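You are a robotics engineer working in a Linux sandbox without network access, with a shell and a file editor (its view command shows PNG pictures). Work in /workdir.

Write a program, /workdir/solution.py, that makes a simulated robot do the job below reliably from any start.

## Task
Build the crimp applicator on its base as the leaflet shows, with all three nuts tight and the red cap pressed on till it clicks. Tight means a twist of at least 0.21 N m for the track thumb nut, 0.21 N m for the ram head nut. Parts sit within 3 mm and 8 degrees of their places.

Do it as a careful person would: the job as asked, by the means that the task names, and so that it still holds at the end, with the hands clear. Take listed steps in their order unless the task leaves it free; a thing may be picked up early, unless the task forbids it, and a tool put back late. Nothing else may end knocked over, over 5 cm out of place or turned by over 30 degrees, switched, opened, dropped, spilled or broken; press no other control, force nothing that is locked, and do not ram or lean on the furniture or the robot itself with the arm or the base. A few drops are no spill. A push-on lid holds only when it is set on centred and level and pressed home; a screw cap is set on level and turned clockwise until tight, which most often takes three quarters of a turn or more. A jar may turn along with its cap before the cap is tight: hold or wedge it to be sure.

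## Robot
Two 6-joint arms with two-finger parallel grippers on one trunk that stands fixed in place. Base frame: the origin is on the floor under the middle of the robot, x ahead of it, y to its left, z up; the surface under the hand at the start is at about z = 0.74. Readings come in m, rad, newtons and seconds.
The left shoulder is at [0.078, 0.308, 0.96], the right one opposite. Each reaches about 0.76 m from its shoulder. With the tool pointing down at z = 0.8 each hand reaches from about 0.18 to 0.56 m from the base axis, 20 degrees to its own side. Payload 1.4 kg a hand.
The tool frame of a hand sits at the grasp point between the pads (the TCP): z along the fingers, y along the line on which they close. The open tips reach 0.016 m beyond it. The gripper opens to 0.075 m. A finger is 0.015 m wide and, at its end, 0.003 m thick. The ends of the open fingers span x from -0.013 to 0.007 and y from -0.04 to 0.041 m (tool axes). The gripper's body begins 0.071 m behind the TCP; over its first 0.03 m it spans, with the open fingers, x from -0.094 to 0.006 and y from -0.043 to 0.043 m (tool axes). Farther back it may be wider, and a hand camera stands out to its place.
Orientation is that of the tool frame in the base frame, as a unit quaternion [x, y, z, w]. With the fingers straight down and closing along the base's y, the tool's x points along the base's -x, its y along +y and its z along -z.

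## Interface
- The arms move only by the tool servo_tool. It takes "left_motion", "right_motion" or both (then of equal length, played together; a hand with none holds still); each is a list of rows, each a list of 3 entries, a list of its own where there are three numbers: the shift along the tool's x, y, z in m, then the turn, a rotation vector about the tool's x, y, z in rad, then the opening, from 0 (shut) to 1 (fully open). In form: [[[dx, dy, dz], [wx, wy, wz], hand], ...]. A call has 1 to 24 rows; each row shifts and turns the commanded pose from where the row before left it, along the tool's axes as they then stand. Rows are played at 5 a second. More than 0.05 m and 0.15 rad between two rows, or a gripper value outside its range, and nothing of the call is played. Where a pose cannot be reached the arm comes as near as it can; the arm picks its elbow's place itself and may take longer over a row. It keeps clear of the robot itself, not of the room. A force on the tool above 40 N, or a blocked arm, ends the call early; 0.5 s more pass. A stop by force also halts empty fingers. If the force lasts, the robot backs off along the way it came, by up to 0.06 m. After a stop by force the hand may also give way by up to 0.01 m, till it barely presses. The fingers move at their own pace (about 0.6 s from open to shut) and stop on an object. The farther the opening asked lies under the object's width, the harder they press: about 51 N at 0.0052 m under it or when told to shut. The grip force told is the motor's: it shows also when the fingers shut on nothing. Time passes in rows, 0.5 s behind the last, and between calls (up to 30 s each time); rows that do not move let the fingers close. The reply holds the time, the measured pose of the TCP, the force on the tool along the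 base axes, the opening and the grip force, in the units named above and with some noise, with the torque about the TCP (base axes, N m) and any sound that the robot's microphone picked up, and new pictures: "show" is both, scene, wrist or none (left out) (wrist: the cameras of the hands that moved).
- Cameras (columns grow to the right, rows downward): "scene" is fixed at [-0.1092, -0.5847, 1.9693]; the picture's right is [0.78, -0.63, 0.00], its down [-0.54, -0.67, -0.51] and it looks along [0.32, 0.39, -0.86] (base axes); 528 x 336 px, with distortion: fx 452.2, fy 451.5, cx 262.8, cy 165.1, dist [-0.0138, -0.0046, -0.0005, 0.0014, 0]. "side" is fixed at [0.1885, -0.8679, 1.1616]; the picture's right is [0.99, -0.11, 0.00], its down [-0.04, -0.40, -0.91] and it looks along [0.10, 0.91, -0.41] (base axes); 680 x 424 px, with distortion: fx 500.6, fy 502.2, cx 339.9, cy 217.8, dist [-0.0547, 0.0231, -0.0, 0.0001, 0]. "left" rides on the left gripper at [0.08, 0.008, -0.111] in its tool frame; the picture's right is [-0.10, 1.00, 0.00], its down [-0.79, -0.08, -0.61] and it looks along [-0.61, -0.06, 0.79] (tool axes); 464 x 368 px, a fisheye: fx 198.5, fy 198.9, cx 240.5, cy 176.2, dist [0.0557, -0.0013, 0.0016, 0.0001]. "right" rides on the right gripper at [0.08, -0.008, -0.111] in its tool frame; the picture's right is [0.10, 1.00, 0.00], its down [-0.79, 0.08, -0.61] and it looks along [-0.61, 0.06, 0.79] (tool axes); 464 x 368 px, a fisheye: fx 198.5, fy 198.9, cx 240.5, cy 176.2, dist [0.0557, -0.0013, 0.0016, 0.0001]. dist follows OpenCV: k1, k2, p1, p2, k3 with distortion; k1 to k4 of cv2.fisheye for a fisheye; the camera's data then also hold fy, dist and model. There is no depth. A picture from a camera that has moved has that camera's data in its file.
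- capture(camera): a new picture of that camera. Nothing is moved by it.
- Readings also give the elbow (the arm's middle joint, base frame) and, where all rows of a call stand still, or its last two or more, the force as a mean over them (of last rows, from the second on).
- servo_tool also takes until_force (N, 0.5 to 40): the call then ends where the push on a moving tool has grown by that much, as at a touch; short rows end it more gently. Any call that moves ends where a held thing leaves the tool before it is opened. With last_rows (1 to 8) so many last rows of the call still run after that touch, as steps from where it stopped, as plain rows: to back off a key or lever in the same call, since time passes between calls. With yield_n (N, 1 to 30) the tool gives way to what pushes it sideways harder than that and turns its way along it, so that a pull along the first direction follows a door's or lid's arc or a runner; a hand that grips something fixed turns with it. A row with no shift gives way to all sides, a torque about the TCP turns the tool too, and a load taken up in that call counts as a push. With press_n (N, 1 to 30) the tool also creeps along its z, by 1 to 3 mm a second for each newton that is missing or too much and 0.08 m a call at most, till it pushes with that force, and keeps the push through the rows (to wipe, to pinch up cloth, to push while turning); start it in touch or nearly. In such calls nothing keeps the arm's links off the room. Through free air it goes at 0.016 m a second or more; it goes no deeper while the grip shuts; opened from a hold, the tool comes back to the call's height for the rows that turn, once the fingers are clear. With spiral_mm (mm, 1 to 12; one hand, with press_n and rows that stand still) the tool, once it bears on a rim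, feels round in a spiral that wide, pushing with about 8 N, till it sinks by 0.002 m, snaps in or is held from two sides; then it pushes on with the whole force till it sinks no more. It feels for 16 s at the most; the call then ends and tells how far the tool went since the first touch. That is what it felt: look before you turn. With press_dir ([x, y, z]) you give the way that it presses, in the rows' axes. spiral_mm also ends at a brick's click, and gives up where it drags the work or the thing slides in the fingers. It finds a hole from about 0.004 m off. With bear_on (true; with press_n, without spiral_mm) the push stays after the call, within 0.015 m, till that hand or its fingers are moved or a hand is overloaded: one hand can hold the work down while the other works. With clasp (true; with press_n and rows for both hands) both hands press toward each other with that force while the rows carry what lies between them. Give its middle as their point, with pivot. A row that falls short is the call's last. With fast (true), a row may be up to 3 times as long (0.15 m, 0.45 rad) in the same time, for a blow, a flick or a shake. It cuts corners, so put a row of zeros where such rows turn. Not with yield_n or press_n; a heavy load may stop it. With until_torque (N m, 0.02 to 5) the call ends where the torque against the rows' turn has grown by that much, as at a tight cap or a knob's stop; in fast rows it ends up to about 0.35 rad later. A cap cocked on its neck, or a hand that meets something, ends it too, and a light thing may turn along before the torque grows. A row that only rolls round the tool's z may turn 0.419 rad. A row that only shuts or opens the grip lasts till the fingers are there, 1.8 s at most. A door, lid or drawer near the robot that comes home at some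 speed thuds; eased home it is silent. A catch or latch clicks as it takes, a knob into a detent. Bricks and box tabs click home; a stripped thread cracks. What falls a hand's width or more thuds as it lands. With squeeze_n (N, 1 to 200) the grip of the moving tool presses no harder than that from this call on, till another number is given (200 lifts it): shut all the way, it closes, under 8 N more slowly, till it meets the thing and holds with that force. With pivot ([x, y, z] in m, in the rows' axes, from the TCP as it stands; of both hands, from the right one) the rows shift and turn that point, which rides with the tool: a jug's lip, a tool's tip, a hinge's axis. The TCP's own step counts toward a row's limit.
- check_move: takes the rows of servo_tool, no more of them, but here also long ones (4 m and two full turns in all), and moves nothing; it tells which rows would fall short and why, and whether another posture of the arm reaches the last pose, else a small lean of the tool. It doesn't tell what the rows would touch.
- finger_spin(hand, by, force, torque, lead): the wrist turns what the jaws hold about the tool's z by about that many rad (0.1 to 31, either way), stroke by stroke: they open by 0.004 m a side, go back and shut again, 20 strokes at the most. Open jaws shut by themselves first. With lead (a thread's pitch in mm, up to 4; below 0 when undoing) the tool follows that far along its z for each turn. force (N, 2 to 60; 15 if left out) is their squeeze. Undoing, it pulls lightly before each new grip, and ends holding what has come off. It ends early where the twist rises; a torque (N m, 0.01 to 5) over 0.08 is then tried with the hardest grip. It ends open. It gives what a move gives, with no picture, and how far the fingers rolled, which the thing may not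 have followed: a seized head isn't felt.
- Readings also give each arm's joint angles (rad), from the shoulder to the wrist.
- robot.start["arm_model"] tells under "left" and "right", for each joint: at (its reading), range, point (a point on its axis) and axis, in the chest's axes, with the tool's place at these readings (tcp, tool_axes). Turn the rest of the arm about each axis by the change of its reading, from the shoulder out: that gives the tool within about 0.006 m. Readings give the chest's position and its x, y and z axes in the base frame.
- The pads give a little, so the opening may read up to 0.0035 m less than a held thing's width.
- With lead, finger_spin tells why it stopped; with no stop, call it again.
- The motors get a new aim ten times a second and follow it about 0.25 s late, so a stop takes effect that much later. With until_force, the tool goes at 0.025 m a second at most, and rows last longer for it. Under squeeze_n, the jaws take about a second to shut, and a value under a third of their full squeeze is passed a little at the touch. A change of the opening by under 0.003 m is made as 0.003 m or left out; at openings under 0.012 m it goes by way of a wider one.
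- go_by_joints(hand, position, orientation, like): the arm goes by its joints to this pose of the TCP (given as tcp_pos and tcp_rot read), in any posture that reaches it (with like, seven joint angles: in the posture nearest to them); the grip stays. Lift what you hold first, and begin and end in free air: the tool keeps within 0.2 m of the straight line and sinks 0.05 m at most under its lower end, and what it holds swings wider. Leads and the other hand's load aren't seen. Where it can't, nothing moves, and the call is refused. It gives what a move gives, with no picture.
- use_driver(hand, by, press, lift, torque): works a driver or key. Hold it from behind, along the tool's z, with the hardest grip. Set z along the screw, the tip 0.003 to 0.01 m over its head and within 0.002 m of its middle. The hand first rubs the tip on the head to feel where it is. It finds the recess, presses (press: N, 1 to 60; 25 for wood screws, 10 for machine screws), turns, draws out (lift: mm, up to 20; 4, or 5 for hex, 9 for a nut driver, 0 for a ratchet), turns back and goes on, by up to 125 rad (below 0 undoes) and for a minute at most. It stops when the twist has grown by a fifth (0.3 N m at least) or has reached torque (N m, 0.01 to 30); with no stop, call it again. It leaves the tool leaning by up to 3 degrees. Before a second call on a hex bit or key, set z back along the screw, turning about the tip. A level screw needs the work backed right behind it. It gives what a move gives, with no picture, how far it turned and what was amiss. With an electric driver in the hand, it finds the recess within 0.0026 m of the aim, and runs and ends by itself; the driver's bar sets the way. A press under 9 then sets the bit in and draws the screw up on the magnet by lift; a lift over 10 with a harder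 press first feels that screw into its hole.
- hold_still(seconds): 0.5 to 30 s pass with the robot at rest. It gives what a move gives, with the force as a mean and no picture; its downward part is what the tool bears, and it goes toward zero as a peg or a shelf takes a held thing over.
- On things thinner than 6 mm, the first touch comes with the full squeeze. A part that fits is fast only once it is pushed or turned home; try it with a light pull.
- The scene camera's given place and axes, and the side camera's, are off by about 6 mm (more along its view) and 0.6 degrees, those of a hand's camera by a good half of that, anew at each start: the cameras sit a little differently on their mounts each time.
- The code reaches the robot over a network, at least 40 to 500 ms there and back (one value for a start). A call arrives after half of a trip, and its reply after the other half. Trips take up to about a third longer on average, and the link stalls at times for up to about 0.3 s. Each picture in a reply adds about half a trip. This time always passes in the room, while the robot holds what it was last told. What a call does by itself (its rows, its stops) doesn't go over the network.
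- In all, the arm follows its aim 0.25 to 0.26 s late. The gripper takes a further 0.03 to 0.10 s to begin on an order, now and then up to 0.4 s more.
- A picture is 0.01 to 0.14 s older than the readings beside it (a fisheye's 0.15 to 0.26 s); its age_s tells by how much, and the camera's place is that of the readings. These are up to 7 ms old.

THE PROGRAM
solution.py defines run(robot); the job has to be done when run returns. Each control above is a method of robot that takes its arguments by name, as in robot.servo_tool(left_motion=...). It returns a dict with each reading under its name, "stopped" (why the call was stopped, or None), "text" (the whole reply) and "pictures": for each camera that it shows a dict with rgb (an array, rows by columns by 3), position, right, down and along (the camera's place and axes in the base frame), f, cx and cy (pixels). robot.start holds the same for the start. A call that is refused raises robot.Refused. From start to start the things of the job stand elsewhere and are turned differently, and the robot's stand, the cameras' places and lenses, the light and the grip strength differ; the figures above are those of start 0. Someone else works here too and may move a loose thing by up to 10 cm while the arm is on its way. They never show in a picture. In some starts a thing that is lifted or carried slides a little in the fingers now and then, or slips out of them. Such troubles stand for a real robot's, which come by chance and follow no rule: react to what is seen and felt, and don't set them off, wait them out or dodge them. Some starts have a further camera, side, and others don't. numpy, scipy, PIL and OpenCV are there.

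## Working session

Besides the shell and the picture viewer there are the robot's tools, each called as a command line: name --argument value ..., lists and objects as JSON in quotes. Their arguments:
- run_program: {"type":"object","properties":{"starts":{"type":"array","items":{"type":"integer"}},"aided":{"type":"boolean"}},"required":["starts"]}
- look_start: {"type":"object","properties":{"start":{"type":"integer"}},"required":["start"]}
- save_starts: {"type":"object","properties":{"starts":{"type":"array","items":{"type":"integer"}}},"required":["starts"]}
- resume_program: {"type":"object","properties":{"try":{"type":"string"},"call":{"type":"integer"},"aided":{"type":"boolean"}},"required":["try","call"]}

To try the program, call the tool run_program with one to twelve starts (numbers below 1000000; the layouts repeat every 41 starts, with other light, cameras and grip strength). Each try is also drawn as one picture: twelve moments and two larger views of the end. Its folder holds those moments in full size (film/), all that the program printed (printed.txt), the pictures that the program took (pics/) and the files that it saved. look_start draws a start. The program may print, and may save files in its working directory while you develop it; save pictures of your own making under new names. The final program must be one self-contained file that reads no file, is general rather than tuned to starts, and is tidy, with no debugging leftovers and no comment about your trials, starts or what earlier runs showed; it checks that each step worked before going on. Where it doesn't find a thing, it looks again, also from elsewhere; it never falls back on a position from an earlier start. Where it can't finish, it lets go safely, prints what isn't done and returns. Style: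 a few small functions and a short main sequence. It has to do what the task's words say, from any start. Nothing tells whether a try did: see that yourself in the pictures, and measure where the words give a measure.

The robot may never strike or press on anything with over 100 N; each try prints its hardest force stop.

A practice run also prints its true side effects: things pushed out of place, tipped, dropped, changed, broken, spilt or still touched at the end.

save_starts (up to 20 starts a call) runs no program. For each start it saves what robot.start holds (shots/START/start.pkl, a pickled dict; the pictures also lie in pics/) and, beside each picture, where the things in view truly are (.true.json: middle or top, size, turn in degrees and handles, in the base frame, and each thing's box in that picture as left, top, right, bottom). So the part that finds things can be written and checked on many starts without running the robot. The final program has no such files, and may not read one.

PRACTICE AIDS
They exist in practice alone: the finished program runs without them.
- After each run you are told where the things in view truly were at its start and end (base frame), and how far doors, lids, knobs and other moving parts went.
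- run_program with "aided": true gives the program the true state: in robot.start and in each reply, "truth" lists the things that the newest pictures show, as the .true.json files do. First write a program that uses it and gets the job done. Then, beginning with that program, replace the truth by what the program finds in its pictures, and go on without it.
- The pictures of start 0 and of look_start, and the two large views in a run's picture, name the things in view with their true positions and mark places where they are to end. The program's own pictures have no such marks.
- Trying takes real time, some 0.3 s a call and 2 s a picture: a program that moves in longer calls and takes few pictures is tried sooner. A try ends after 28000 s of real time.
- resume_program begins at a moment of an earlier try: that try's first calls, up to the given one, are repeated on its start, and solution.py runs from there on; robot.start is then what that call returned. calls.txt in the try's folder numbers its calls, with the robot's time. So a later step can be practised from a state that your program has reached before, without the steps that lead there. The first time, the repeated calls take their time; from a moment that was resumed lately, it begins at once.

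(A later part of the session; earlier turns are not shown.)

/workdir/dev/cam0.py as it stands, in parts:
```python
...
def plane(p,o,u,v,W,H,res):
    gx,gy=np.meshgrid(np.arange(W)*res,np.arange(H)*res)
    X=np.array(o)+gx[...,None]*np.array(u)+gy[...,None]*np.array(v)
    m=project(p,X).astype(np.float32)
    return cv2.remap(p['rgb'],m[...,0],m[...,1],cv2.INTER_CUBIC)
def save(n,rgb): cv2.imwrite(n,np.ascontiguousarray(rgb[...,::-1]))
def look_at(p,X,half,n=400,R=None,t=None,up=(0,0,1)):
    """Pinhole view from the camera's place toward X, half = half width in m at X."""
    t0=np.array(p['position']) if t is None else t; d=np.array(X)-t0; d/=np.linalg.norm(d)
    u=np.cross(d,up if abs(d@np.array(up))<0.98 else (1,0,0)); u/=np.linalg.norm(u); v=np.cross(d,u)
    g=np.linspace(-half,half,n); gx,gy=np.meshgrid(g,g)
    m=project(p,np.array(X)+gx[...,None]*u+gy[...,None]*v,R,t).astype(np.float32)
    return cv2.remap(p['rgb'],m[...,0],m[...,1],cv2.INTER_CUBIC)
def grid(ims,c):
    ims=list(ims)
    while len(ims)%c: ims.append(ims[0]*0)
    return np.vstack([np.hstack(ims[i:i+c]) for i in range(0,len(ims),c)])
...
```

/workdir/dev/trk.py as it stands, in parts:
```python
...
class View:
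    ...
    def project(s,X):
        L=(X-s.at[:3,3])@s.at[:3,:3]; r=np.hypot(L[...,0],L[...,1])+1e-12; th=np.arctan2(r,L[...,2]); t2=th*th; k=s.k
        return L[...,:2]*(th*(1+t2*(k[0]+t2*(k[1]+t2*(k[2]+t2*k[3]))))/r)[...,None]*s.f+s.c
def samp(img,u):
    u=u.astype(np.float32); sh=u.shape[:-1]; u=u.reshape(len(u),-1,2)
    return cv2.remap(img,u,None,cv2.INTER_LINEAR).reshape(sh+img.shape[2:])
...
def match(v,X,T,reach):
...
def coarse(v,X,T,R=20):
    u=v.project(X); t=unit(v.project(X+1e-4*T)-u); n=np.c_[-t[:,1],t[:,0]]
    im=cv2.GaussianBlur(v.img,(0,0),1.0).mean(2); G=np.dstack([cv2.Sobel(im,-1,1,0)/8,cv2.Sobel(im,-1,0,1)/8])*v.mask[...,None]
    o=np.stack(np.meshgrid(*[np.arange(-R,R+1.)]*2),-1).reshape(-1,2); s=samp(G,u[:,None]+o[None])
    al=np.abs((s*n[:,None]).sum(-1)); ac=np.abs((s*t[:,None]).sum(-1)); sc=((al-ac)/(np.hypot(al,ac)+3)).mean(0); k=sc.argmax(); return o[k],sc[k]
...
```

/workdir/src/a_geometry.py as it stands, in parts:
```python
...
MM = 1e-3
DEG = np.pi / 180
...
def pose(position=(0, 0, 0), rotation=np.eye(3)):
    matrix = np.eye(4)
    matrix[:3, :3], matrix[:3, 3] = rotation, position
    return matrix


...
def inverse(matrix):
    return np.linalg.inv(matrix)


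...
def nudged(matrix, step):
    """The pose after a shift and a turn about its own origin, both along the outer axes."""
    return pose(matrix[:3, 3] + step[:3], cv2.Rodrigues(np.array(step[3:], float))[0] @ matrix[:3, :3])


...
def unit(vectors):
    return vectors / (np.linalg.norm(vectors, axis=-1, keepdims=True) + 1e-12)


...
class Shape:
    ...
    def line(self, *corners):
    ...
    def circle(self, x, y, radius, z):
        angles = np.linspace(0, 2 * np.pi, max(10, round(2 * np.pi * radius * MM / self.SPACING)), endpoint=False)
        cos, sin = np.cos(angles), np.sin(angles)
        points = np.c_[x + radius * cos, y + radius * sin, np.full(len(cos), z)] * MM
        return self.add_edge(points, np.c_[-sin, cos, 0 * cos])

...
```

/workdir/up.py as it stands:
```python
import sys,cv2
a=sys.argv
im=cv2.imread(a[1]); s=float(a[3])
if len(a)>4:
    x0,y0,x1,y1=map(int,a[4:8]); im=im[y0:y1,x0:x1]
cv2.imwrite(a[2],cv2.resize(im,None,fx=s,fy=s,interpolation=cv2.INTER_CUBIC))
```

```bash
cd /workdir; ls start0/pics; python up.py start0/pics/000_side.png v/a.png 2; python - <<'E'
import pickle,sys,numpy as np
sys.path[:0]=['dev','src']
from cam0 import *
L=pickle.load(open('runs/010_start11/log.pkl','rb'))
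print(len(L)); 
for t in L[44]['truth']: print(t)
save('v/b.png',grid([L[i]['pic']['rgb'] for i in (0,2,4,44,45,47,48,50,54,76,79,83)],4))
E
```

```text
000_left.json
000_left.png
000_right.json
000_right.png
000_scene.json
000_scene.png
000_side.json
000_side.png
89
{'name': 'applicator base', 'centre': [0.425, 0.031, 0.778], 'size': [0.21, 0.12, 0.076], 'yaw': -92.0, 'tilt': 0, 'foot_top_z': [0.74, 0.816]}
{'name': 'track spacer', 'centre': [0.285, 0.26, 0.756], 'size': [0.02, 0.019, 0.016], 'yaw': -90.0, 'tilt': 0, 'foot_top_z': [0.748, 0.764]}
{'name': 'drag washer', 'centre': [0.345, 0.26, 0.752], 'size': [0.022, 0.021, 0.008], 'yaw': -90.0, 'tilt': 0, 'foot_top_z': [0.748, 0.756]}
{'name': 'track spacer', 'centre': [0.24, 0.236, 0.752], 'size': [0.02, 0.019, 0.016], 'yaw': 97.0, 'tilt': 30, 'foot_top_z': [0.74, 0.764]}
{'name': 'drag washer', 'centre': [0.345, 0.2, 0.752], 'size': [0.022, 0.021, 0.008], 'yaw': -90.0, 'tilt': 0, 'foot_top_z': [0.748, 0.756]}
{'name': 'feed track', 'centre': [0.29, 0.355, 0.753], 'size': [0.122, 0.042, 0.01], 'yaw': -90.0, 'tilt': 0, 'foot_top_z': [0.748, 0.758]}
{'name': 'strip guide', 'centre': [0.36, 0.355, 0.752], 'size': [0.092, 0.024, 0.008], 'yaw': -90.0, 'tilt': 0, 'foot_top_z': [0.748, 0.756]}
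{'name': 'pivot bush', 'centre': [0.477, 0.26, 0.754], 'size': [0.025, 0.024, 0.012], 'yaw': -90.0, 'tilt': 0, 'foot_top_z': [0.748, 0.76]}
{'name': 'feed lever', 'centre': [0.464, 0.315, 0.753], 'size': [0.078, 0.02, 0.01], 'yaw': 176.0, 'tilt': 0, 'foot_top_z': [0.748, 0.758]}
{'name': 'applicator ram', 'centre': [0.409, -0.194, 0.765], 'size': [0.028, 0.078, 0.1], 'yaw': -90.0, 'tilt': 92, 'foot_top_z': [0.747, 0.784]}
{'name': 'wire anvil', 'centre': [0.356, -0.242, 0.761], 'size': [0.018, 0.008, 0.026], 'yaw': 53.0, 'tilt': 0, 'foot_top_z': [0.748, 0.774]}
{'name': 'wire crimper', 'centre': [0.477, -0.265, 0.779], 'size': [0.026, 0.01, 0.058], 'yaw': -90.0, 'tilt': 0, 'foot_top_z': [0.75, 0.808]}
{'name': 'insulation anvil', 'centre': [0.253, -0.328, 0.761], 'size': [0.018, 0.008, 0.026], 'yaw': -173.0, 'tilt': 0, 'foot_top_z': [0.748, 0.774]}
{'name': 'insulation crimper', 'centre': [0.477, -0.335, 0.779], 'size': [0.026, 0.01, 0.058], 'yaw': -90.0, 'tilt': 0, 'foot_top_z': [0.75, 0.808]}
{'name': 'wire dial', 'centre': [0.315, -0.179, 0.753], 'size': [0.042, 0.04, 0.01], 'yaw': -49.0, 'tilt': 0, 'foot_top_z': [0.748, 0.758]}
{'name': 'insulation dial', 'centre': [0.308, -0.271, 0.753], 'size': [0.033, 0.031, 0.01], 'yaw': -79.0, 'tilt': 0, 'foot_top_z': [0.748, 0.758]}
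```

View /workdir/v/a.png

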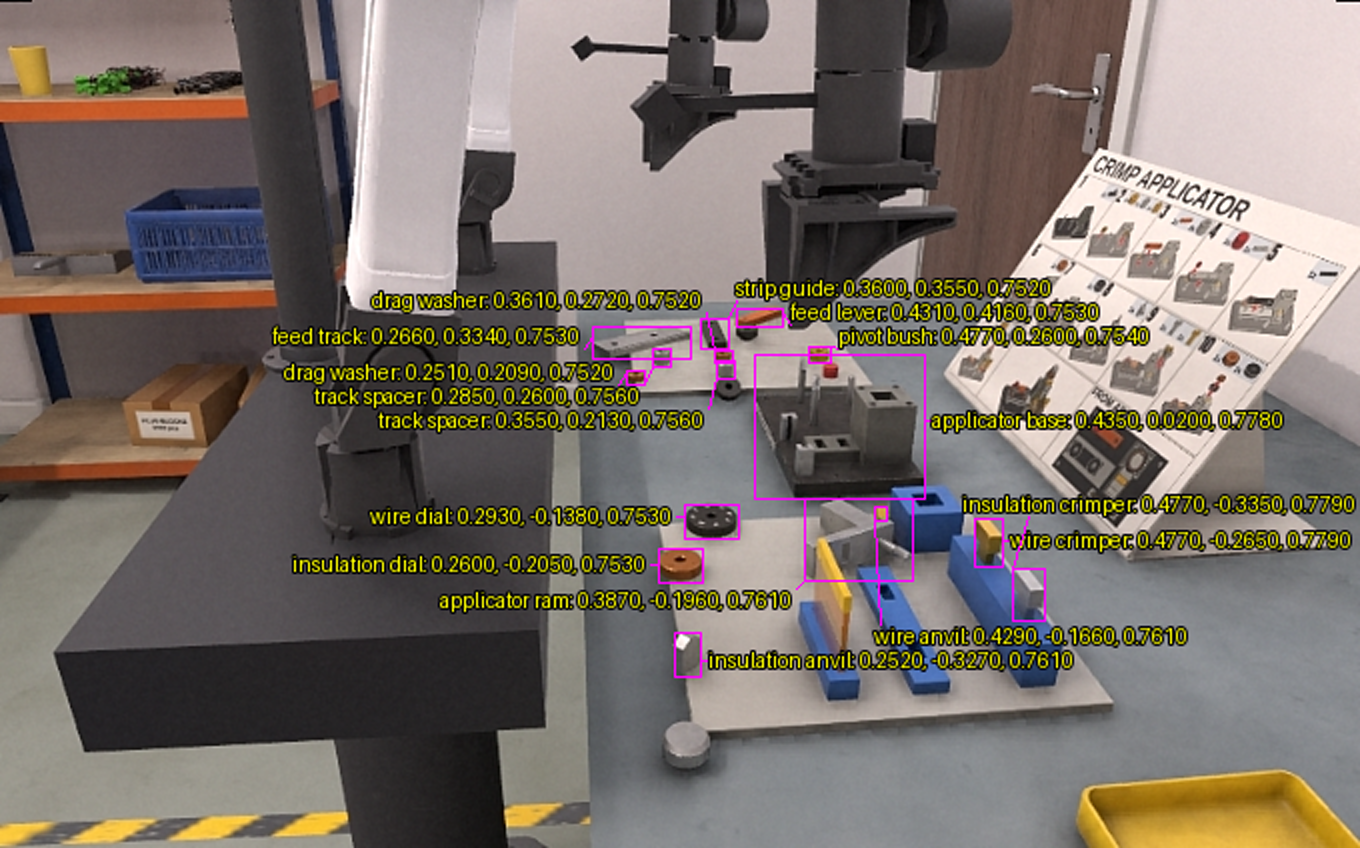

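View /workdir/v/b.png

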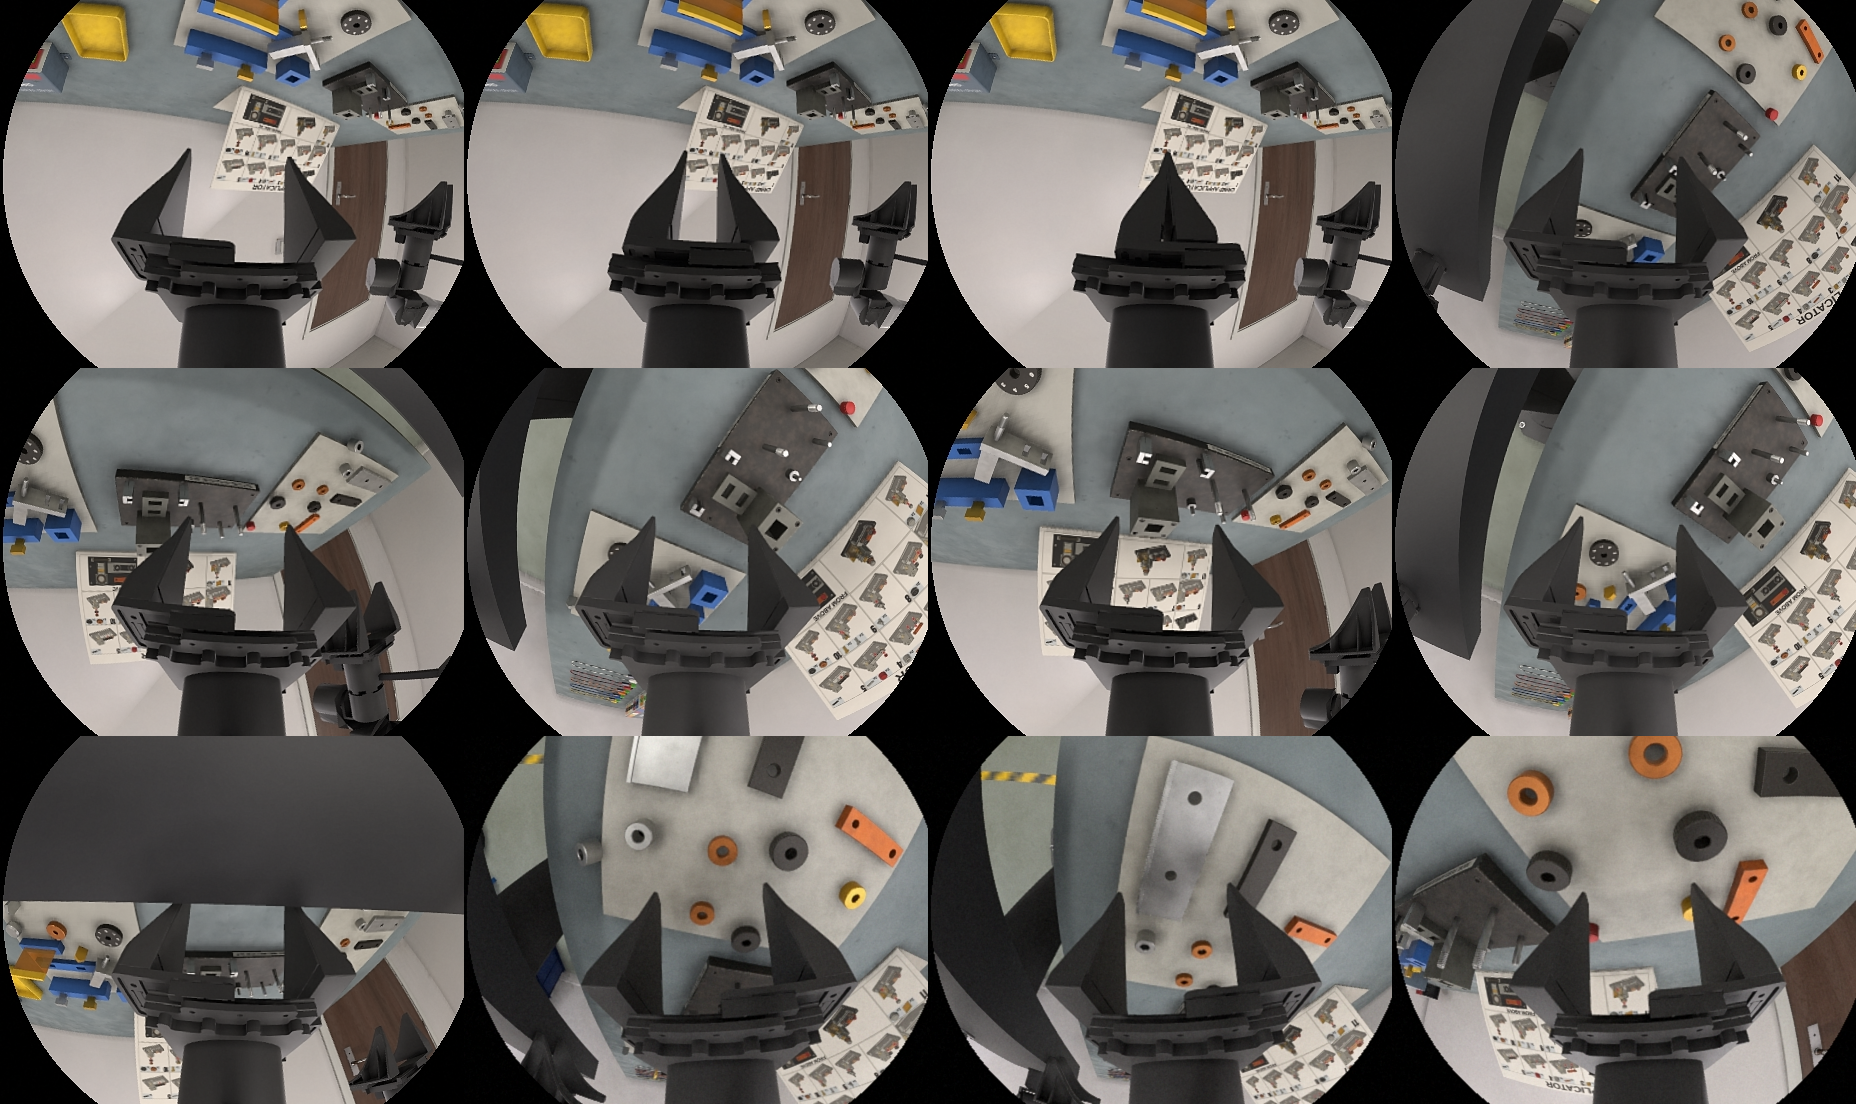

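```bash
cd /workdir; python - <<'E'
import pickle,sys,numpy as np,json,glob
sys.path[:0]=['dev','src']
from cam0 import *
for s in range(41):
    T={}
    for f in sorted(glob.glob(f'shots/{s}/pics/*.true.json')):
        d=json.load(open(f)); d=d if isinstance(d,list) else d.get('things',d)
        for t in d: T[(t['name'],tuple(t['centre']))]=t
    g=lambda n:[t for k,t in T.items() if k[0]==n]
    f=lambda n:' '.join('(%.2f,%.2f,%d,%d)'%(t['centre'][0],t['centre'][1],t['yaw'],t['tilt']) for t in g(n))
    b=g('applicator base')[0]
    print(s,b['centre'][:2],int(b['yaw']+90),'lev',f('feed lever'),'trk',f('feed track'),'gd',f('strip guide'),'ram',f('applicator ram'),'cr',f('wire crimper'))
L=pickle.load(open('runs/010_start11/log.pkl','rb'))
ims=[]
for i in (6,8,10,12,7,9,11,13,20,22,24,26):
    l=L[i]; ims.append(look_at(l['pic'],l['p']+l['R']@np.array([-0.02,0,-0.06]),0.12,440))
save('v/b.png',grid(ims,4))
E
```

```text
0 [0.435, 0.02] 0 lev (0.43,0.42,-139,0) trk (0.27,0.33,31,0) gd (0.36,0.35,-90,0) ram (0.39,-0.20,-66,86) cr (0.48,-0.27,-90,0)
1 [0.485, 0.07] 0 lev (0.50,0.38,-4,0) trk (0.34,0.41,-90,0) gd (0.41,0.41,-90,0) ram (0.31,-0.07,-26,86) cr (0.53,-0.21,-90,0)
2 [0.535, -0.03] 0 lev (0.53,0.13,153,0) trk (0.39,0.30,-90,0) gd (0.46,0.30,-90,0) ram (0.45,-0.24,-165,45) cr (0.58,-0.32,-90,0)
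3 [0.485, -0.03] 0 lev (0.52,0.25,11,0) trk (0.34,0.30,-87,0) gd (0.41,0.31,-87,0) ram (0.49,-0.23,-90,1) cr (0.53,-0.32,-90,0)
4 [0.432, 0.125] -1 lev (0.46,0.51,44,0) trk (0.26,0.46,175,0) gd (0.36,0.46,-90,0) ram (0.44,-0.07,-90,1) cr (0.48,-0.17,-90,0)
5 [0.485, 0.02] 0 lev (0.47,0.36,-90,0) trk (0.34,0.35,-90,0) gd (0.41,0.35,-90,0) ram (0.49,-0.17,-90,1) cr (0.53,-0.27,-90,0)
6 [0.485, 0.12] 0 lev (0.50,0.53,-151,0) trk (0.34,0.45,-89,0) gd (0.41,0.45,-89,0) ram (0.49,-0.07,-90,1) cr (0.53,-0.17,-90,0)
7 [0.535, -0.03] 0 lev (0.52,0.39,138,11) trk (0.39,0.30,-90,0) gd (0.46,0.30,-90,0) ram (0.54,-0.23,-90,1) cr (0.58,-0.32,-90,0)
8 [0.485, -0.03] 0 lev (0.58,0.27,52,11) trk (0.34,0.30,-90,0) gd (0.41,0.30,-90,0) ram (0.42,-0.22,146,86) cr (0.53,-0.32,-90,0)
9 [0.585, -0.03] 0 lev (0.39,0.38,-88,29) trk (0.41,0.28,-156,0) gd (0.51,0.30,-90,0) ram (0.59,-0.23,-90,1) cr (0.63,-0.32,-90,0)
10 [0.585, 0.07] 0 lev (0.57,0.41,-90,0) trk (0.42,0.39,-173,0) gd (0.51,0.41,-90,0) ram (0.59,-0.12,-90,1) cr (0.63,-0.21,-90,0)
11 [0.425, 0.031] -2 lev (0.46,0.32,176,0) trk (0.29,0.35,-90,0) gd (0.36,0.35,-90,0) ram (0.41,-0.19,-90,92) cr (0.48,-0.27,-90,0)
12 [0.485, 0.02] 0 lev (0.48,0.44,-42,12) trk (0.34,0.35,-90,0) gd (0.43,0.34,-179,0) ram (0.49,-0.17,-90,1) cr (0.53,-0.27,-90,0)
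13 [0.485, 0.12] 0 lev (0.49,0.42,-134,0) trk (0.30,0.45,121,0) gd (0.41,0.46,-90,0) ram (0.43,-0.07,174,86) cr (0.53,-0.17,-90,0)
14 [0.485, 0.02] 0 lev (0.47,0.36,-90,0) trk (0.34,0.35,-90,0) gd (0.41,0.35,-90,0) ram (0.49,-0.17,-90,1) cr (0.53,-0.27,-90,0)
15 [0.585, 0.02] 0 lev (0.61,0.39,-142,0) trk (0.44,0.35,-90,0) gd (0.51,0.35,-90,0) ram (0.59,-0.17,-90,1) cr (0.63,-0.27,-90,0)
16 [0.485, -0.08] 0 lev (0.45,0.09,-62,0) trk (0.34,0.26,-90,0) gd (0.41,0.26,-90,0) ram (0.46,-0.23,-86,85) cr (0.53,-0.36,-90,0)
17 [0.485, -0.08] 0 lev (0.49,0.28,35,0) trk (0.34,0.26,-90,0) gd (0.41,0.26,-90,0) ram (0.44,-0.20,-111,78) cr (0.53,-0.36,-90,0)
18 [0.535, -0.03] 0 lev (0.53,0.36,-93,0) trk (0.38,0.31,-90,0) gd (0.45,0.31,-90,0) ram (0.54,-0.23,-90,1) cr (0.58,-0.32,-90,0)
19 [0.485, -0.03] 0 lev (0.50,0.29,76,0) trk (0.34,0.30,-90,0) gd (0.41,0.30,-90,0) ram (0.31,-0.27,70,78) cr (0.53,-0.32,-90,0)
20 [0.485, -0.03] 0 lev (0.45,0.39,-180,27) trk (0.34,0.30,-90,0) gd (0.41,0.30,-90,0) ram (0.41,-0.22,155,86) cr (0.53,-0.32,-90,0)
21 [0.535, -0.03] 0 lev (0.59,0.27,-131,0) trk (0.39,0.30,-90,0) gd (0.46,0.30,-90,0) ram (0.54,-0.23,-90,1) cr (0.58,-0.32,-90,0)
22 [0.485, -0.08] 0 lev (0.46,0.10,-162,0) trk (0.34,0.26,-90,0) gd (0.41,0.26,-90,0) ram (0.31,-0.25,-169,86) cr (0.53,-0.36,-90,0)
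23 [0.485, 0.07] 0 lev (0.51,0.45,133,0) trk (0.34,0.41,-90,0) gd (0.41,0.41,-90,0) ram (0.33,-0.12,-132,86) cr (0.53,-0.21,-90,0)
24 [0.485, -0.08] 0 lev (0.57,0.23,-142,0) trk (0.34,0.26,-90,0) gd (0.41,0.26,-90,0) ram (0.49,-0.28,-90,1) cr (0.53,-0.36,-90,0)
25 [0.535, -0.08] 0 lev (0.54,0.27,26,0) trk (0.39,0.26,-90,0) gd (0.46,0.26,-90,0) ram (0.54,-0.28,-90,1) cr (0.58,-0.36,-90,0)
26 [0.485, -0.03] 0 lev (0.47,0.33,134,0) trk (0.34,0.30,-90,0) gd (0.41,0.30,-90,0) ram (0.41,-0.18,-14,90) cr (0.53,-0.32,-90,0)
27 [0.429, -0.018] 0 lev (0.45,0.35,-154,0) trk (0.29,0.30,-90,0) gd (0.36,0.30,-90,0) ram (0.36,-0.26,-93,45) cr (0.48,-0.32,-90,0)
28 [0.485, -0.08] 0 lev (0.50,0.34,-66,0) trk (0.34,0.25,-87,0) gd (0.41,0.26,-87,0) ram (0.39,-0.33,164,86) cr (0.53,-0.36,-90,0)
29 [0.424, -0.056] 3 lev (0.42,0.26,-90,0) trk (0.29,0.26,-90,0) gd (0.36,0.26,-90,0) ram (0.40,-0.29,-77,86) cr (0.48,-0.36,-90,0)
30 [0.585, -0.03] 0 lev (0.53,0.39,179,32) trk (0.44,0.30,-90,0) gd (0.51,0.30,-90,0) ram (0.59,-0.23,-90,1) cr (0.63,-0.32,-90,0)
31 [0.485, 0.02] 0 lev (0.51,0.35,65,0) trk (0.29,0.35,84,11) gd (0.41,0.35,-90,0) ram (0.49,-0.17,-90,1) cr (0.53,-0.27,-90,0)
32 [0.535, 0.02] 0 lev (0.55,0.40,-14,0) trk (0.36,0.36,-83,0) gd (0.46,0.35,-90,0) ram (0.54,-0.17,-90,1) cr (0.58,-0.27,-90,0)
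33 [0.535, 0.02] 0 lev (0.60,0.32,-119,0) trk (0.34,0.34,124,8) gd (0.46,0.35,-90,0) ram (0.47,-0.19,-166,86) cr (0.58,-0.27,-90,0)
34 [0.585, 0.07] 0 lev (0.60,0.44,64,0) trk (0.44,0.41,-90,0) gd (0.51,0.41,-90,0) ram (0.59,-0.12,-90,1) cr (0.63,-0.21,-90,0)
35 [0.435, 0.02] 0 lev (0.40,0.19,37,0) trk (0.26,0.32,172,0) gd (0.38,0.35,-73,0) ram (0.25,-0.14,-88,90) cr (0.48,-0.27,-90,0)
36 [0.475, -0.015] -2 lev (0.49,0.39,-68,10) trk (0.34,0.30,-90,0) gd (0.44,0.29,-56,0) ram (0.49,-0.23,-90,1) cr (0.53,-0.32,-90,0)
37 [0.485, 0.02] 0 lev (0.50,0.34,4,0) trk (0.29,0.35,90,16) gd (0.41,0.35,-90,0) ram (0.49,-0.17,-90,1) cr (0.53,-0.27,-90,0)
38 [0.477, -0.054] 3 lev (0.55,0.23,-45,0) trk (0.34,0.26,-90,0) gd (0.41,0.26,-90,0) ram (0.49,-0.28,-90,1) cr (0.53,-0.36,-90,0)
39 [0.485, 0.07] 0 lev (0.57,0.37,-173,10) trk (0.34,0.41,-90,0) gd (0.41,0.41,-90,0) ram (0.42,-0.16,91,86) cr (0.53,-0.21,-90,0)
40 [0.579, -0.015] -1 lev (0.65,0.27,-37,0) trk (0.44,0.30,-90,0) gd (0.51,0.30,-90,0) ram (0.59,-0.23,-90,1) cr (0.63,-0.32,-90,0)
```

View /workdir/v/b.png

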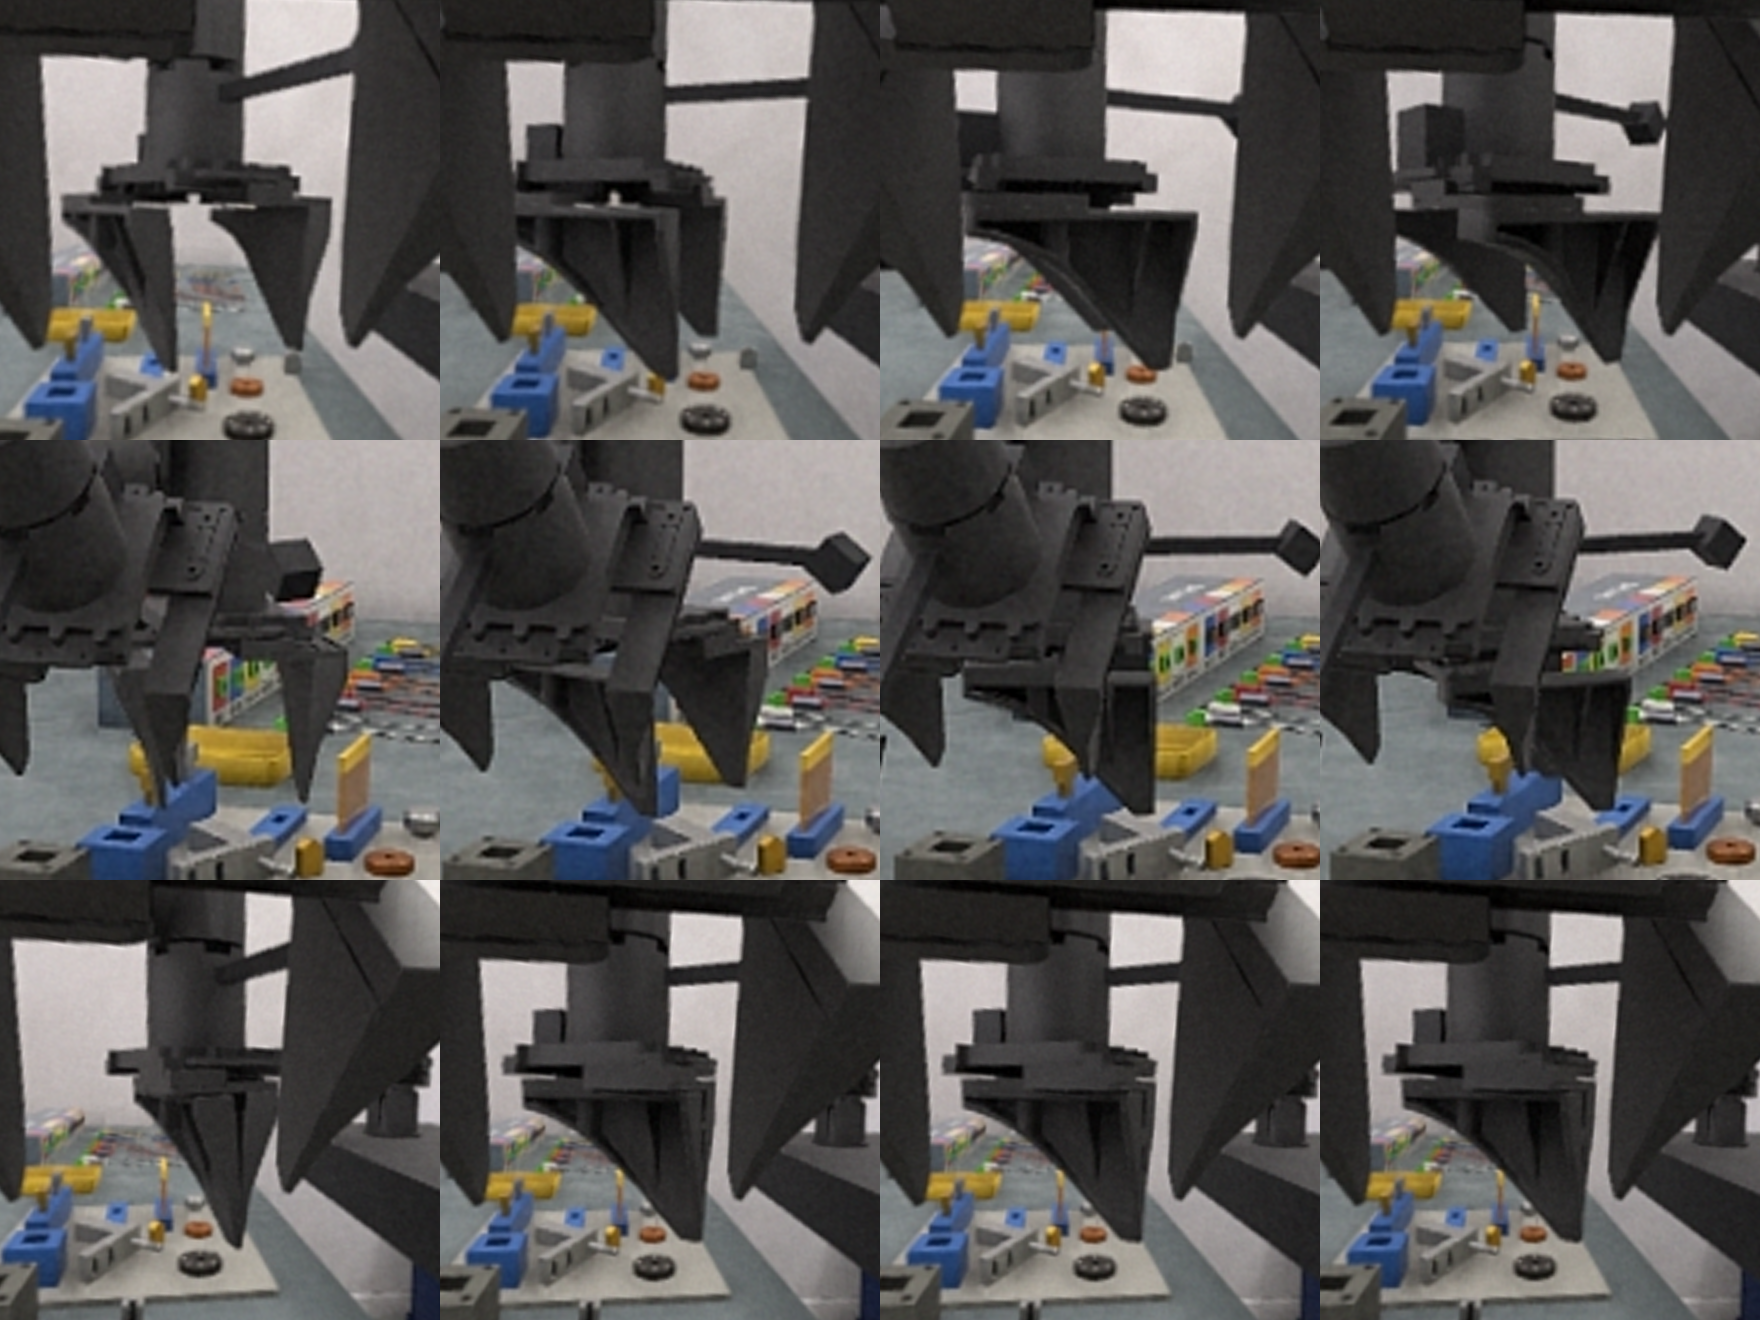

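```bash
cd /workdir; python - <<'E'
import pickle,sys,numpy as np,json,glob
sys.path[:0]=['dev','src']
from cam0 import *
from lib0 import *
L=pickle.load(open('runs/010_start11/log.pkl','rb'))
def rect(pic,p,R,y,res=0.00025):
    o=p+R@np.array([-0.11,y,-0.14]); im=plane(pic,o,R[:,0],R[:,2],880,680,res)
    im=(255*(im/255)**0.6).astype(np.uint8)
    for k in range(0,880,40): cv2.line(im,(k,0),(k,680),(0,255,0) if k==440 else (0,120,0),1)
    for k in range(0,680,40): cv2.line(im,(0,k),(880,k),(0,255,0) if k==560 else (0,120,0),1)
    return im
ims=[]
l=L[11]; ims.append(rect(l['pic'],l['p'],l['R'],-0.0375))
l=L[10]; ims.append(rect(l['pic'],l['p'],l['R'],0.0375))
l=L[0]; ims.append(rect(l['pic'],l['p'],l['R'],0.0375))
l=L[24]; print(l['w']); ims.append(rect(l['pic'],l['p'],l['R'],0.0))
save('v/b.png',grid(ims,2))
a=L[0]['pic']['rgb'][130:330,90:380]; b=L[4]['pic']['rgb'][130:330,90:380]
save('v/a.png',cv2.resize((255*(np.vstack([a,b])/255)**0.55).astype(np.uint8),None,fx=4,fy=4,interpolation=cv2.INTER_CUBIC))
E
```

```text
0.0
```

View /workdir/v/b.png

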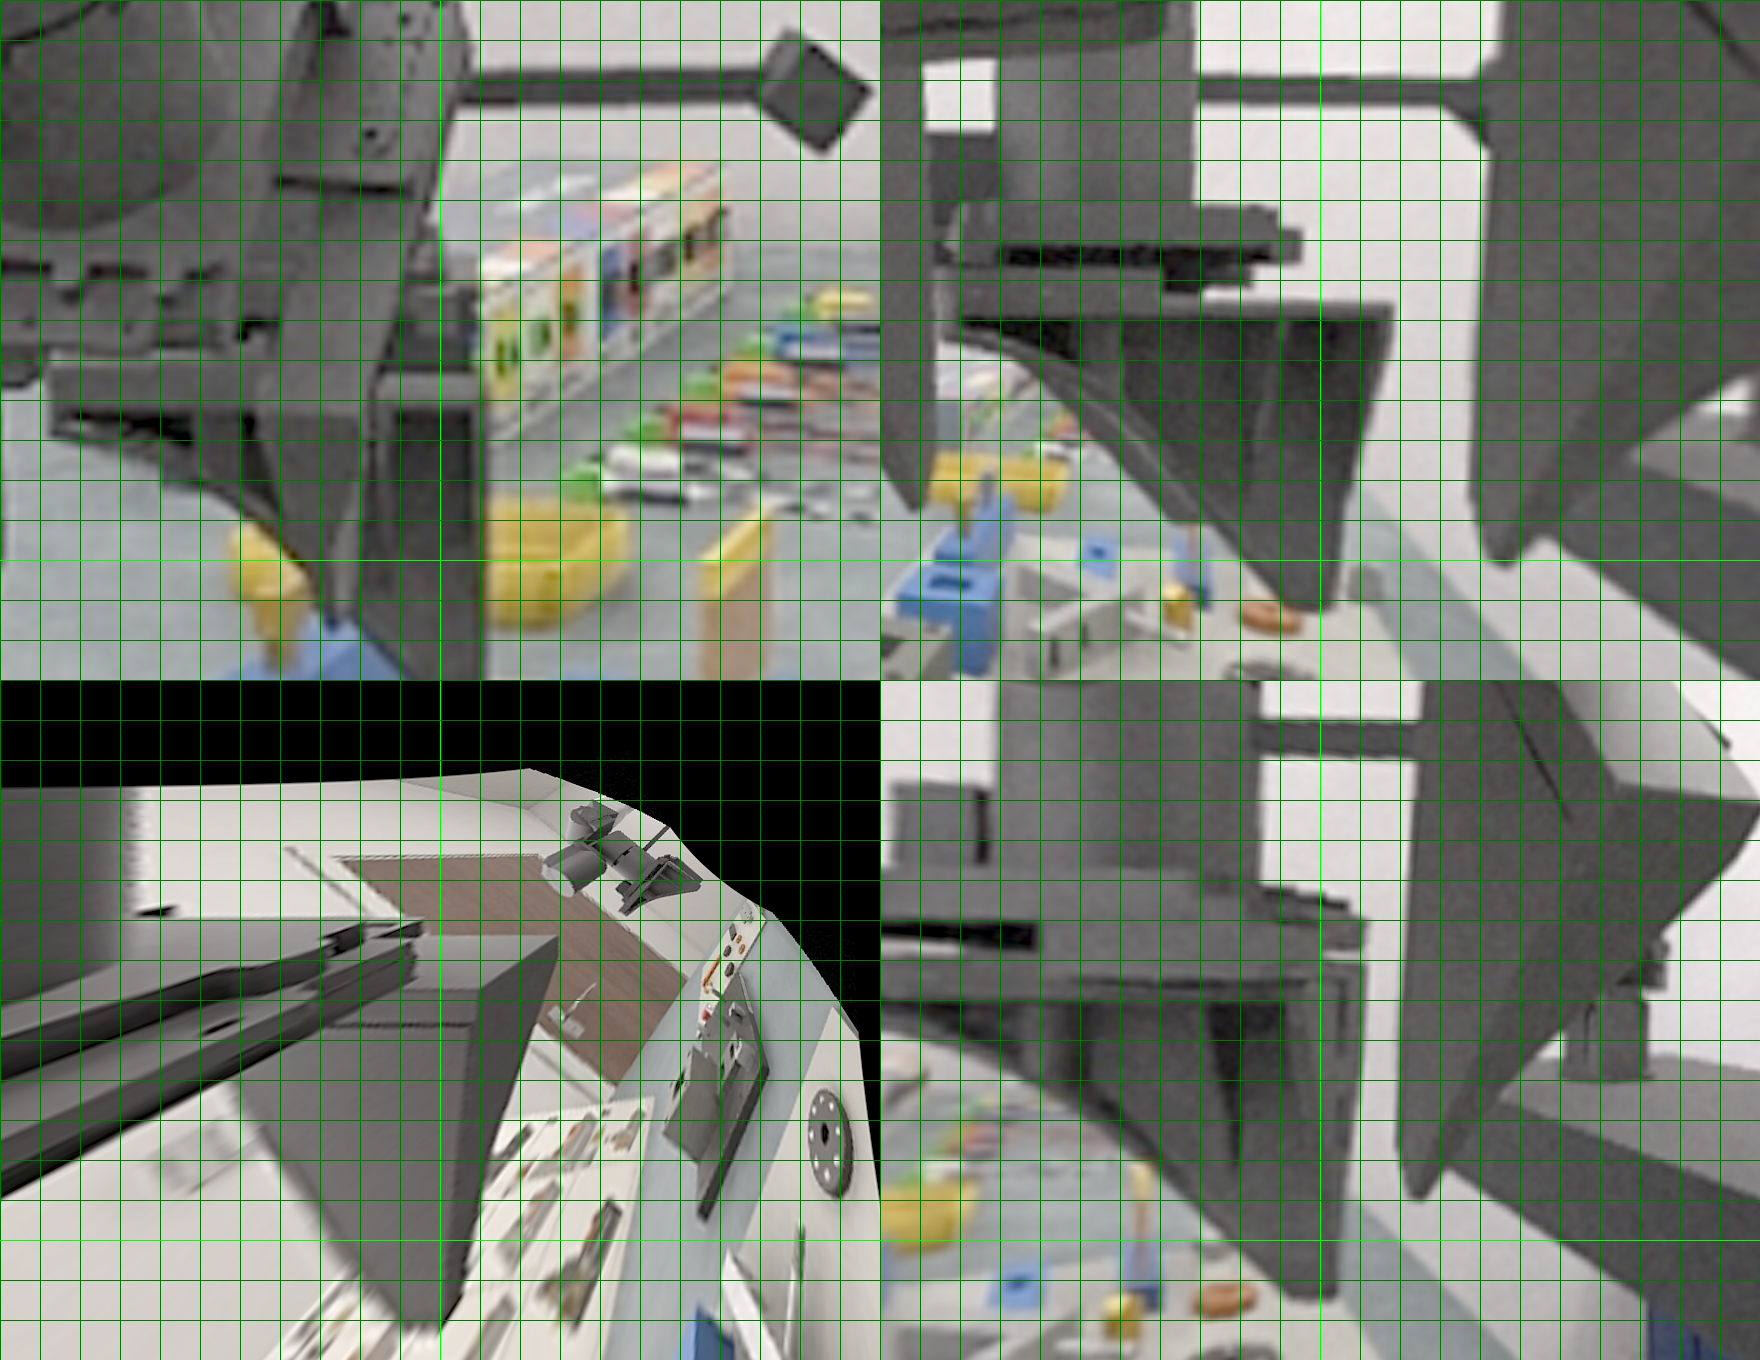

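View /workdir/v/a.png

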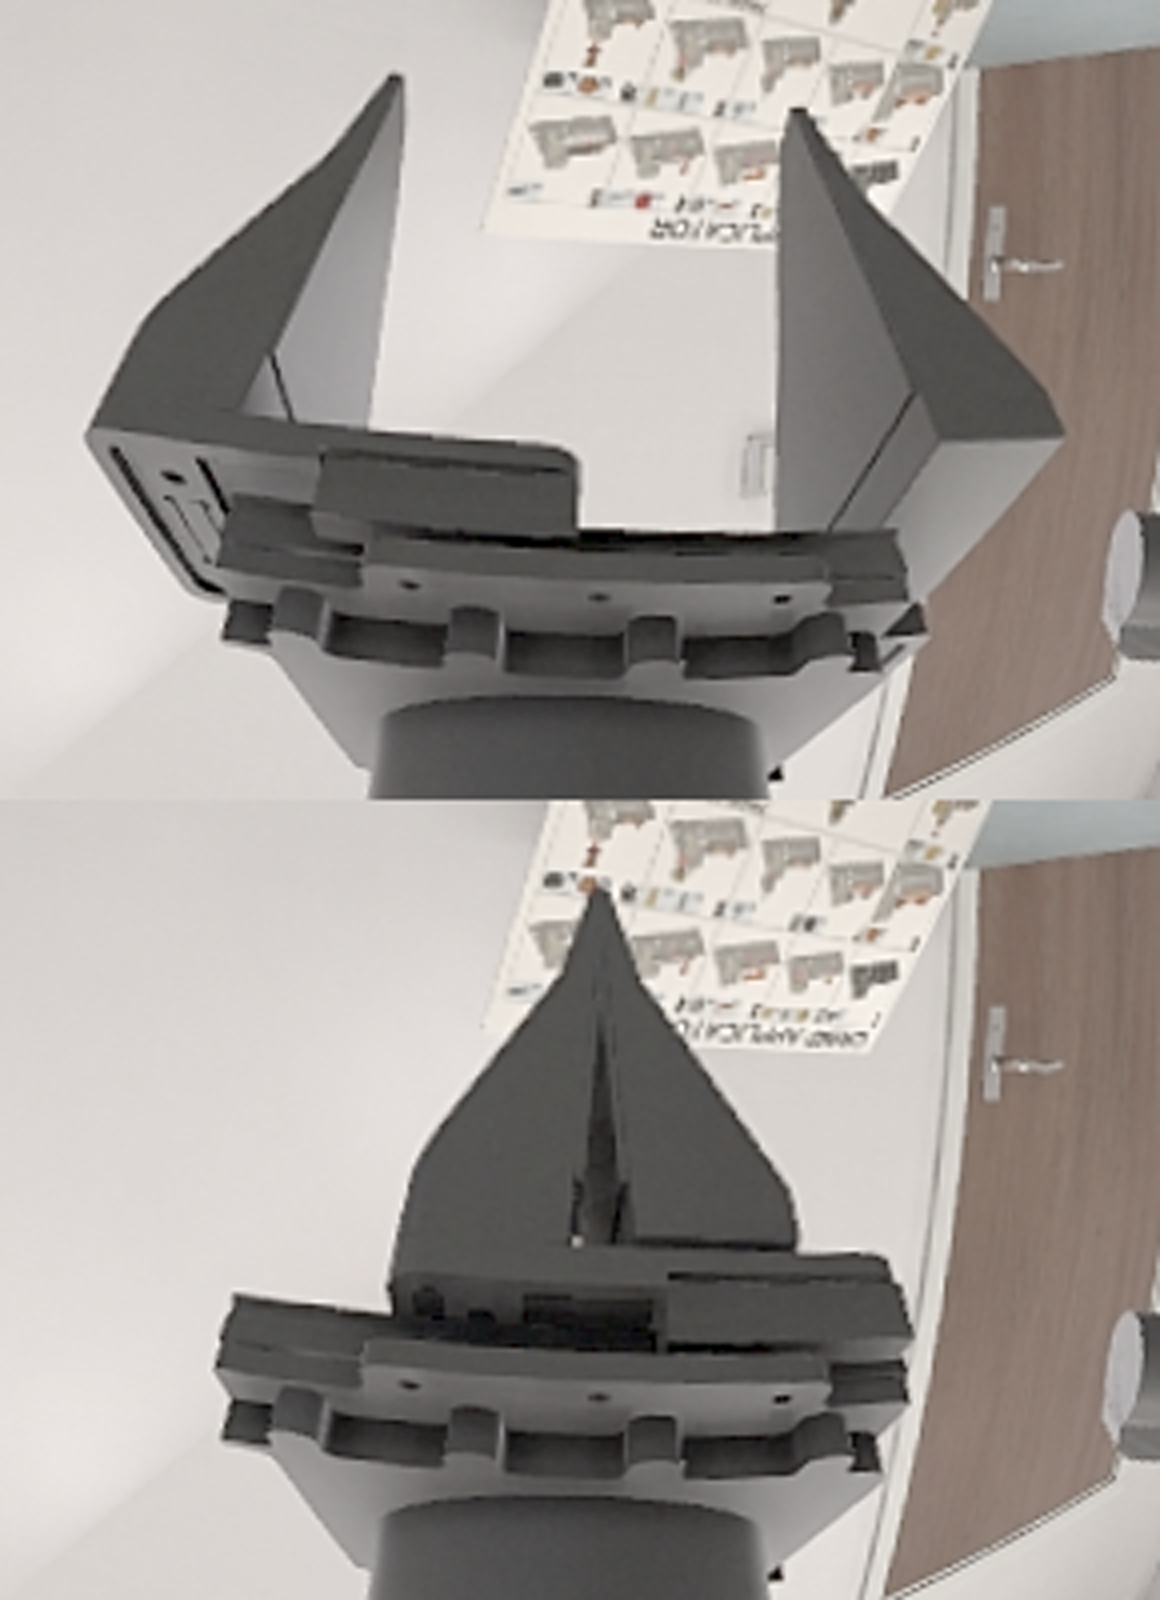

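```bash
cd /workdir; cat > dev/fing.py <<'E'
from trk import *
import glob
FP=dict(xf0=4.5,xf1=11,g1=2.7,t0=1.8,t1=5.5,z1=0,t2=19,z2=-45,t3=21,xb0=-7.5,xb1=-50,zt=15.5,zr=-62,g0=0.0)
def fpts(p,w):
    p=type('P',(),p); P=[];T=[]
    xf=lambda z:p.xf0+(p.xf1-p.xf0)*(p.zt-z)/(p.zt-p.zr); g=lambda z:p.g0+p.g1*(p.zt-z)/(p.zt-p.zr)
    segs=[((p.xf0,g(p.zt),p.zt),(p.xf1,g(p.zr),p.zr),14),((p.xf0,p.t0,p.zt),(xf(p.z1),p.t1,p.z1),5),((xf(p.z1),p.t1,p.z1),(xf(p.z2),p.t2,p.z2),12),((xf(p.z2),p.t2,p.z2),(p.xf1,p.t3,p.zr),6),((p.xf1,p.t3,p.zr),(p.xf1,g(p.zr),p.zr),5),((p.xb0,g(p.zt),p.zt),(p.xb1,g(-27),-27),14),((p.xf0,p.g0,p.zt),(p.xf0,p.t0,p.zt),1)]
    ids=[]
    for s in(1,-1):
        for k,(a,b,n) in enumerate(segs):
            if s==-1 and k==4: continue
            a=np.array(a,float);b=np.array(b,float); t=(np.arange(n)[:,None]+1)/(n+1); X=(a+t*(b-a))*MM+[0,w/2,0]; P.append(X*[1,s,1]); T.append(np.tile(unit(b-a)*[1,s,1],(n,1))); ids+=[k]*n
    return np.vstack(P),np.vstack(T),np.array(ids)
def mount_of(pic,p,R): return inverse(pose(p,R))@View(pic).at
if __name__=='__main__':
    L=pickle.load(open('runs/010_start11/log.pkl','rb')); obs=[]; mounts=[]
    for idx in((0,1,2,3),(60,61,62,63)):
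        mounts.append(mount_of(L[idx[0]]['pic'],L[idx[0]]['p'],L[idx[0]]['R']))
        for i in idx: obs.append((View(L[i]['pic']),len(mounts)-1,L[i]['w'],3.)); print(L[i]['w'])
    for s in range(46):
        st=pickle.load(open(f'shots/{s}/start.pkl','rb'))
        for side in('right','left'):
            mounts.append(mount_of(st['pictures'][side],st[side+'_tcp_pos'],Rotation.from_quat(st[side+'_tcp_rot']).as_matrix())); obs.append((View(st['pictures'][side]),len(mounts)-1,st[side+'_width'],1.))
    M=np.array(mounts); np.set_printoptions(precision=5); print(M[2::2].mean(0),M[3::2].mean(0),M[2::2].std(0)); np.set_printoptions(precision=2)
    off=np.zeros((len(mounts),6)); par=dict(FP); names=[n for n in par if n not in('zt',)]; sig=np.r_[[3.3e-3]*3,[0.35*DEG]*3]
    for v,m,w,_ in obs:
        if not off[m].any():
            P,T,_=fpts(par,w); v.at=mounts[m]; o,sc=coarse(v,P,T,16); Jp=np.stack([v.project(e+[0,0,-.02])-v.project(np.array([0,0,-.02])) for e in np.eye(3)*1e-4],1)/1e-4; off[m,:3]=-np.linalg.pinv(Jp)@o
    for reach in(8,8,6,6,4,4,3,3,2,2,2,1.5,1.5,1.5):
        K=len(names)+1; N=K+off.size; A=np.zeros((N,N)); b=np.zeros(N); A[:K,:K]=np.eye(K)*0.05; rs=[]
        for m in range(len(mounts)): sl=slice(K+6*m,K+6*m+6); A[sl,sl]+=np.diag(1/sig**2); b[sl]-=off[m]/sig**2
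        for v,m,w,wt in obs:
            v.at=nudged(mounts[m],off[m]); P,T,ids=fpts(par,w); u,n,d,ww=match(v,P,T,reach); ww=ww/(1+(d/(0.25*reach))**2)*wt/max(0.4,0.2*reach)**2; rs.append(np.sqrt((ww*d*d).sum()/ww.sum()))
            g=np.stack([((v.project(P+e)-u)*n).sum(1) for e in np.eye(3)*1e-5],1)/1e-5
            pol=np.sign(samp(v.img,u+(d[:,None]+1)*n).mean(1)-samp(v.img,u+(d[:,None]-1)*n).mean(1))
            J=np.c_[np.array([((fpts({**par,k:par[k]+.01},w)[0]-P)/.01*g).sum(1) for k in names]).T,pol*0,-g,-np.cross(P-v.at[:3,3],g)]
            ix=np.r_[:K,K+6*m:K+6*m+6]; A[np.ix_(ix,ix)]+=(J*ww[:,None]).T@J; b[ix]+=J.T@(ww*d)
        x=np.linalg.solve(A,b); off+=x[K:].reshape(-1,6)
        for k,dx in zip(names,x): par[k]+=dx
    sd=np.sqrt(np.diag(np.linalg.inv(A))); print(np.median(rs),np.max(rs),x[K-1],' '.join(f'{k}={par[k]:.2f}({s:.2f})' for k,s in zip(names,sd))); print(off.mean(0)*1e3,off.std(0)*1e3,off[:2]*1e3,sd[K:K+18]*1e3)
    ims=[]
    for v,m,w,_ in obs[0:8:2]+obs[8:16]:
        v.at=nudged(mounts[m],off[m]); im=cv2.resize((255*(v.rgb/255)**0.55).astype(np.uint8),None,fx=2.5,fy=2.5,interpolation=cv2.INTER_CUBIC)
        for q in (v.project(fpts(par,w)[0])+.5)*2.5-.5: cv2.circle(im,(int(q[0]*16),int(q[1]*16)),16,(0,255,0),-1,cv2.LINE_AA,4)
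        ims.append(im[340:680,260:920])
    save('v/b.png',grid(ims,3))
E
PYTHONPATH=dev python dev/fing.py
```

```text
Traceback (most recent call last):
  File "/workdir/dev/fing.py", line 1, in <module>
    from trk import *
  File "/workdir/dev/trk.py", line 2, in <module>
    from a_geometry import *
  File "/workdir/src/a_geometry.py", line 4, in <module>
    import cv2
ModuleNotFoundError: No module named 'cv2'
```

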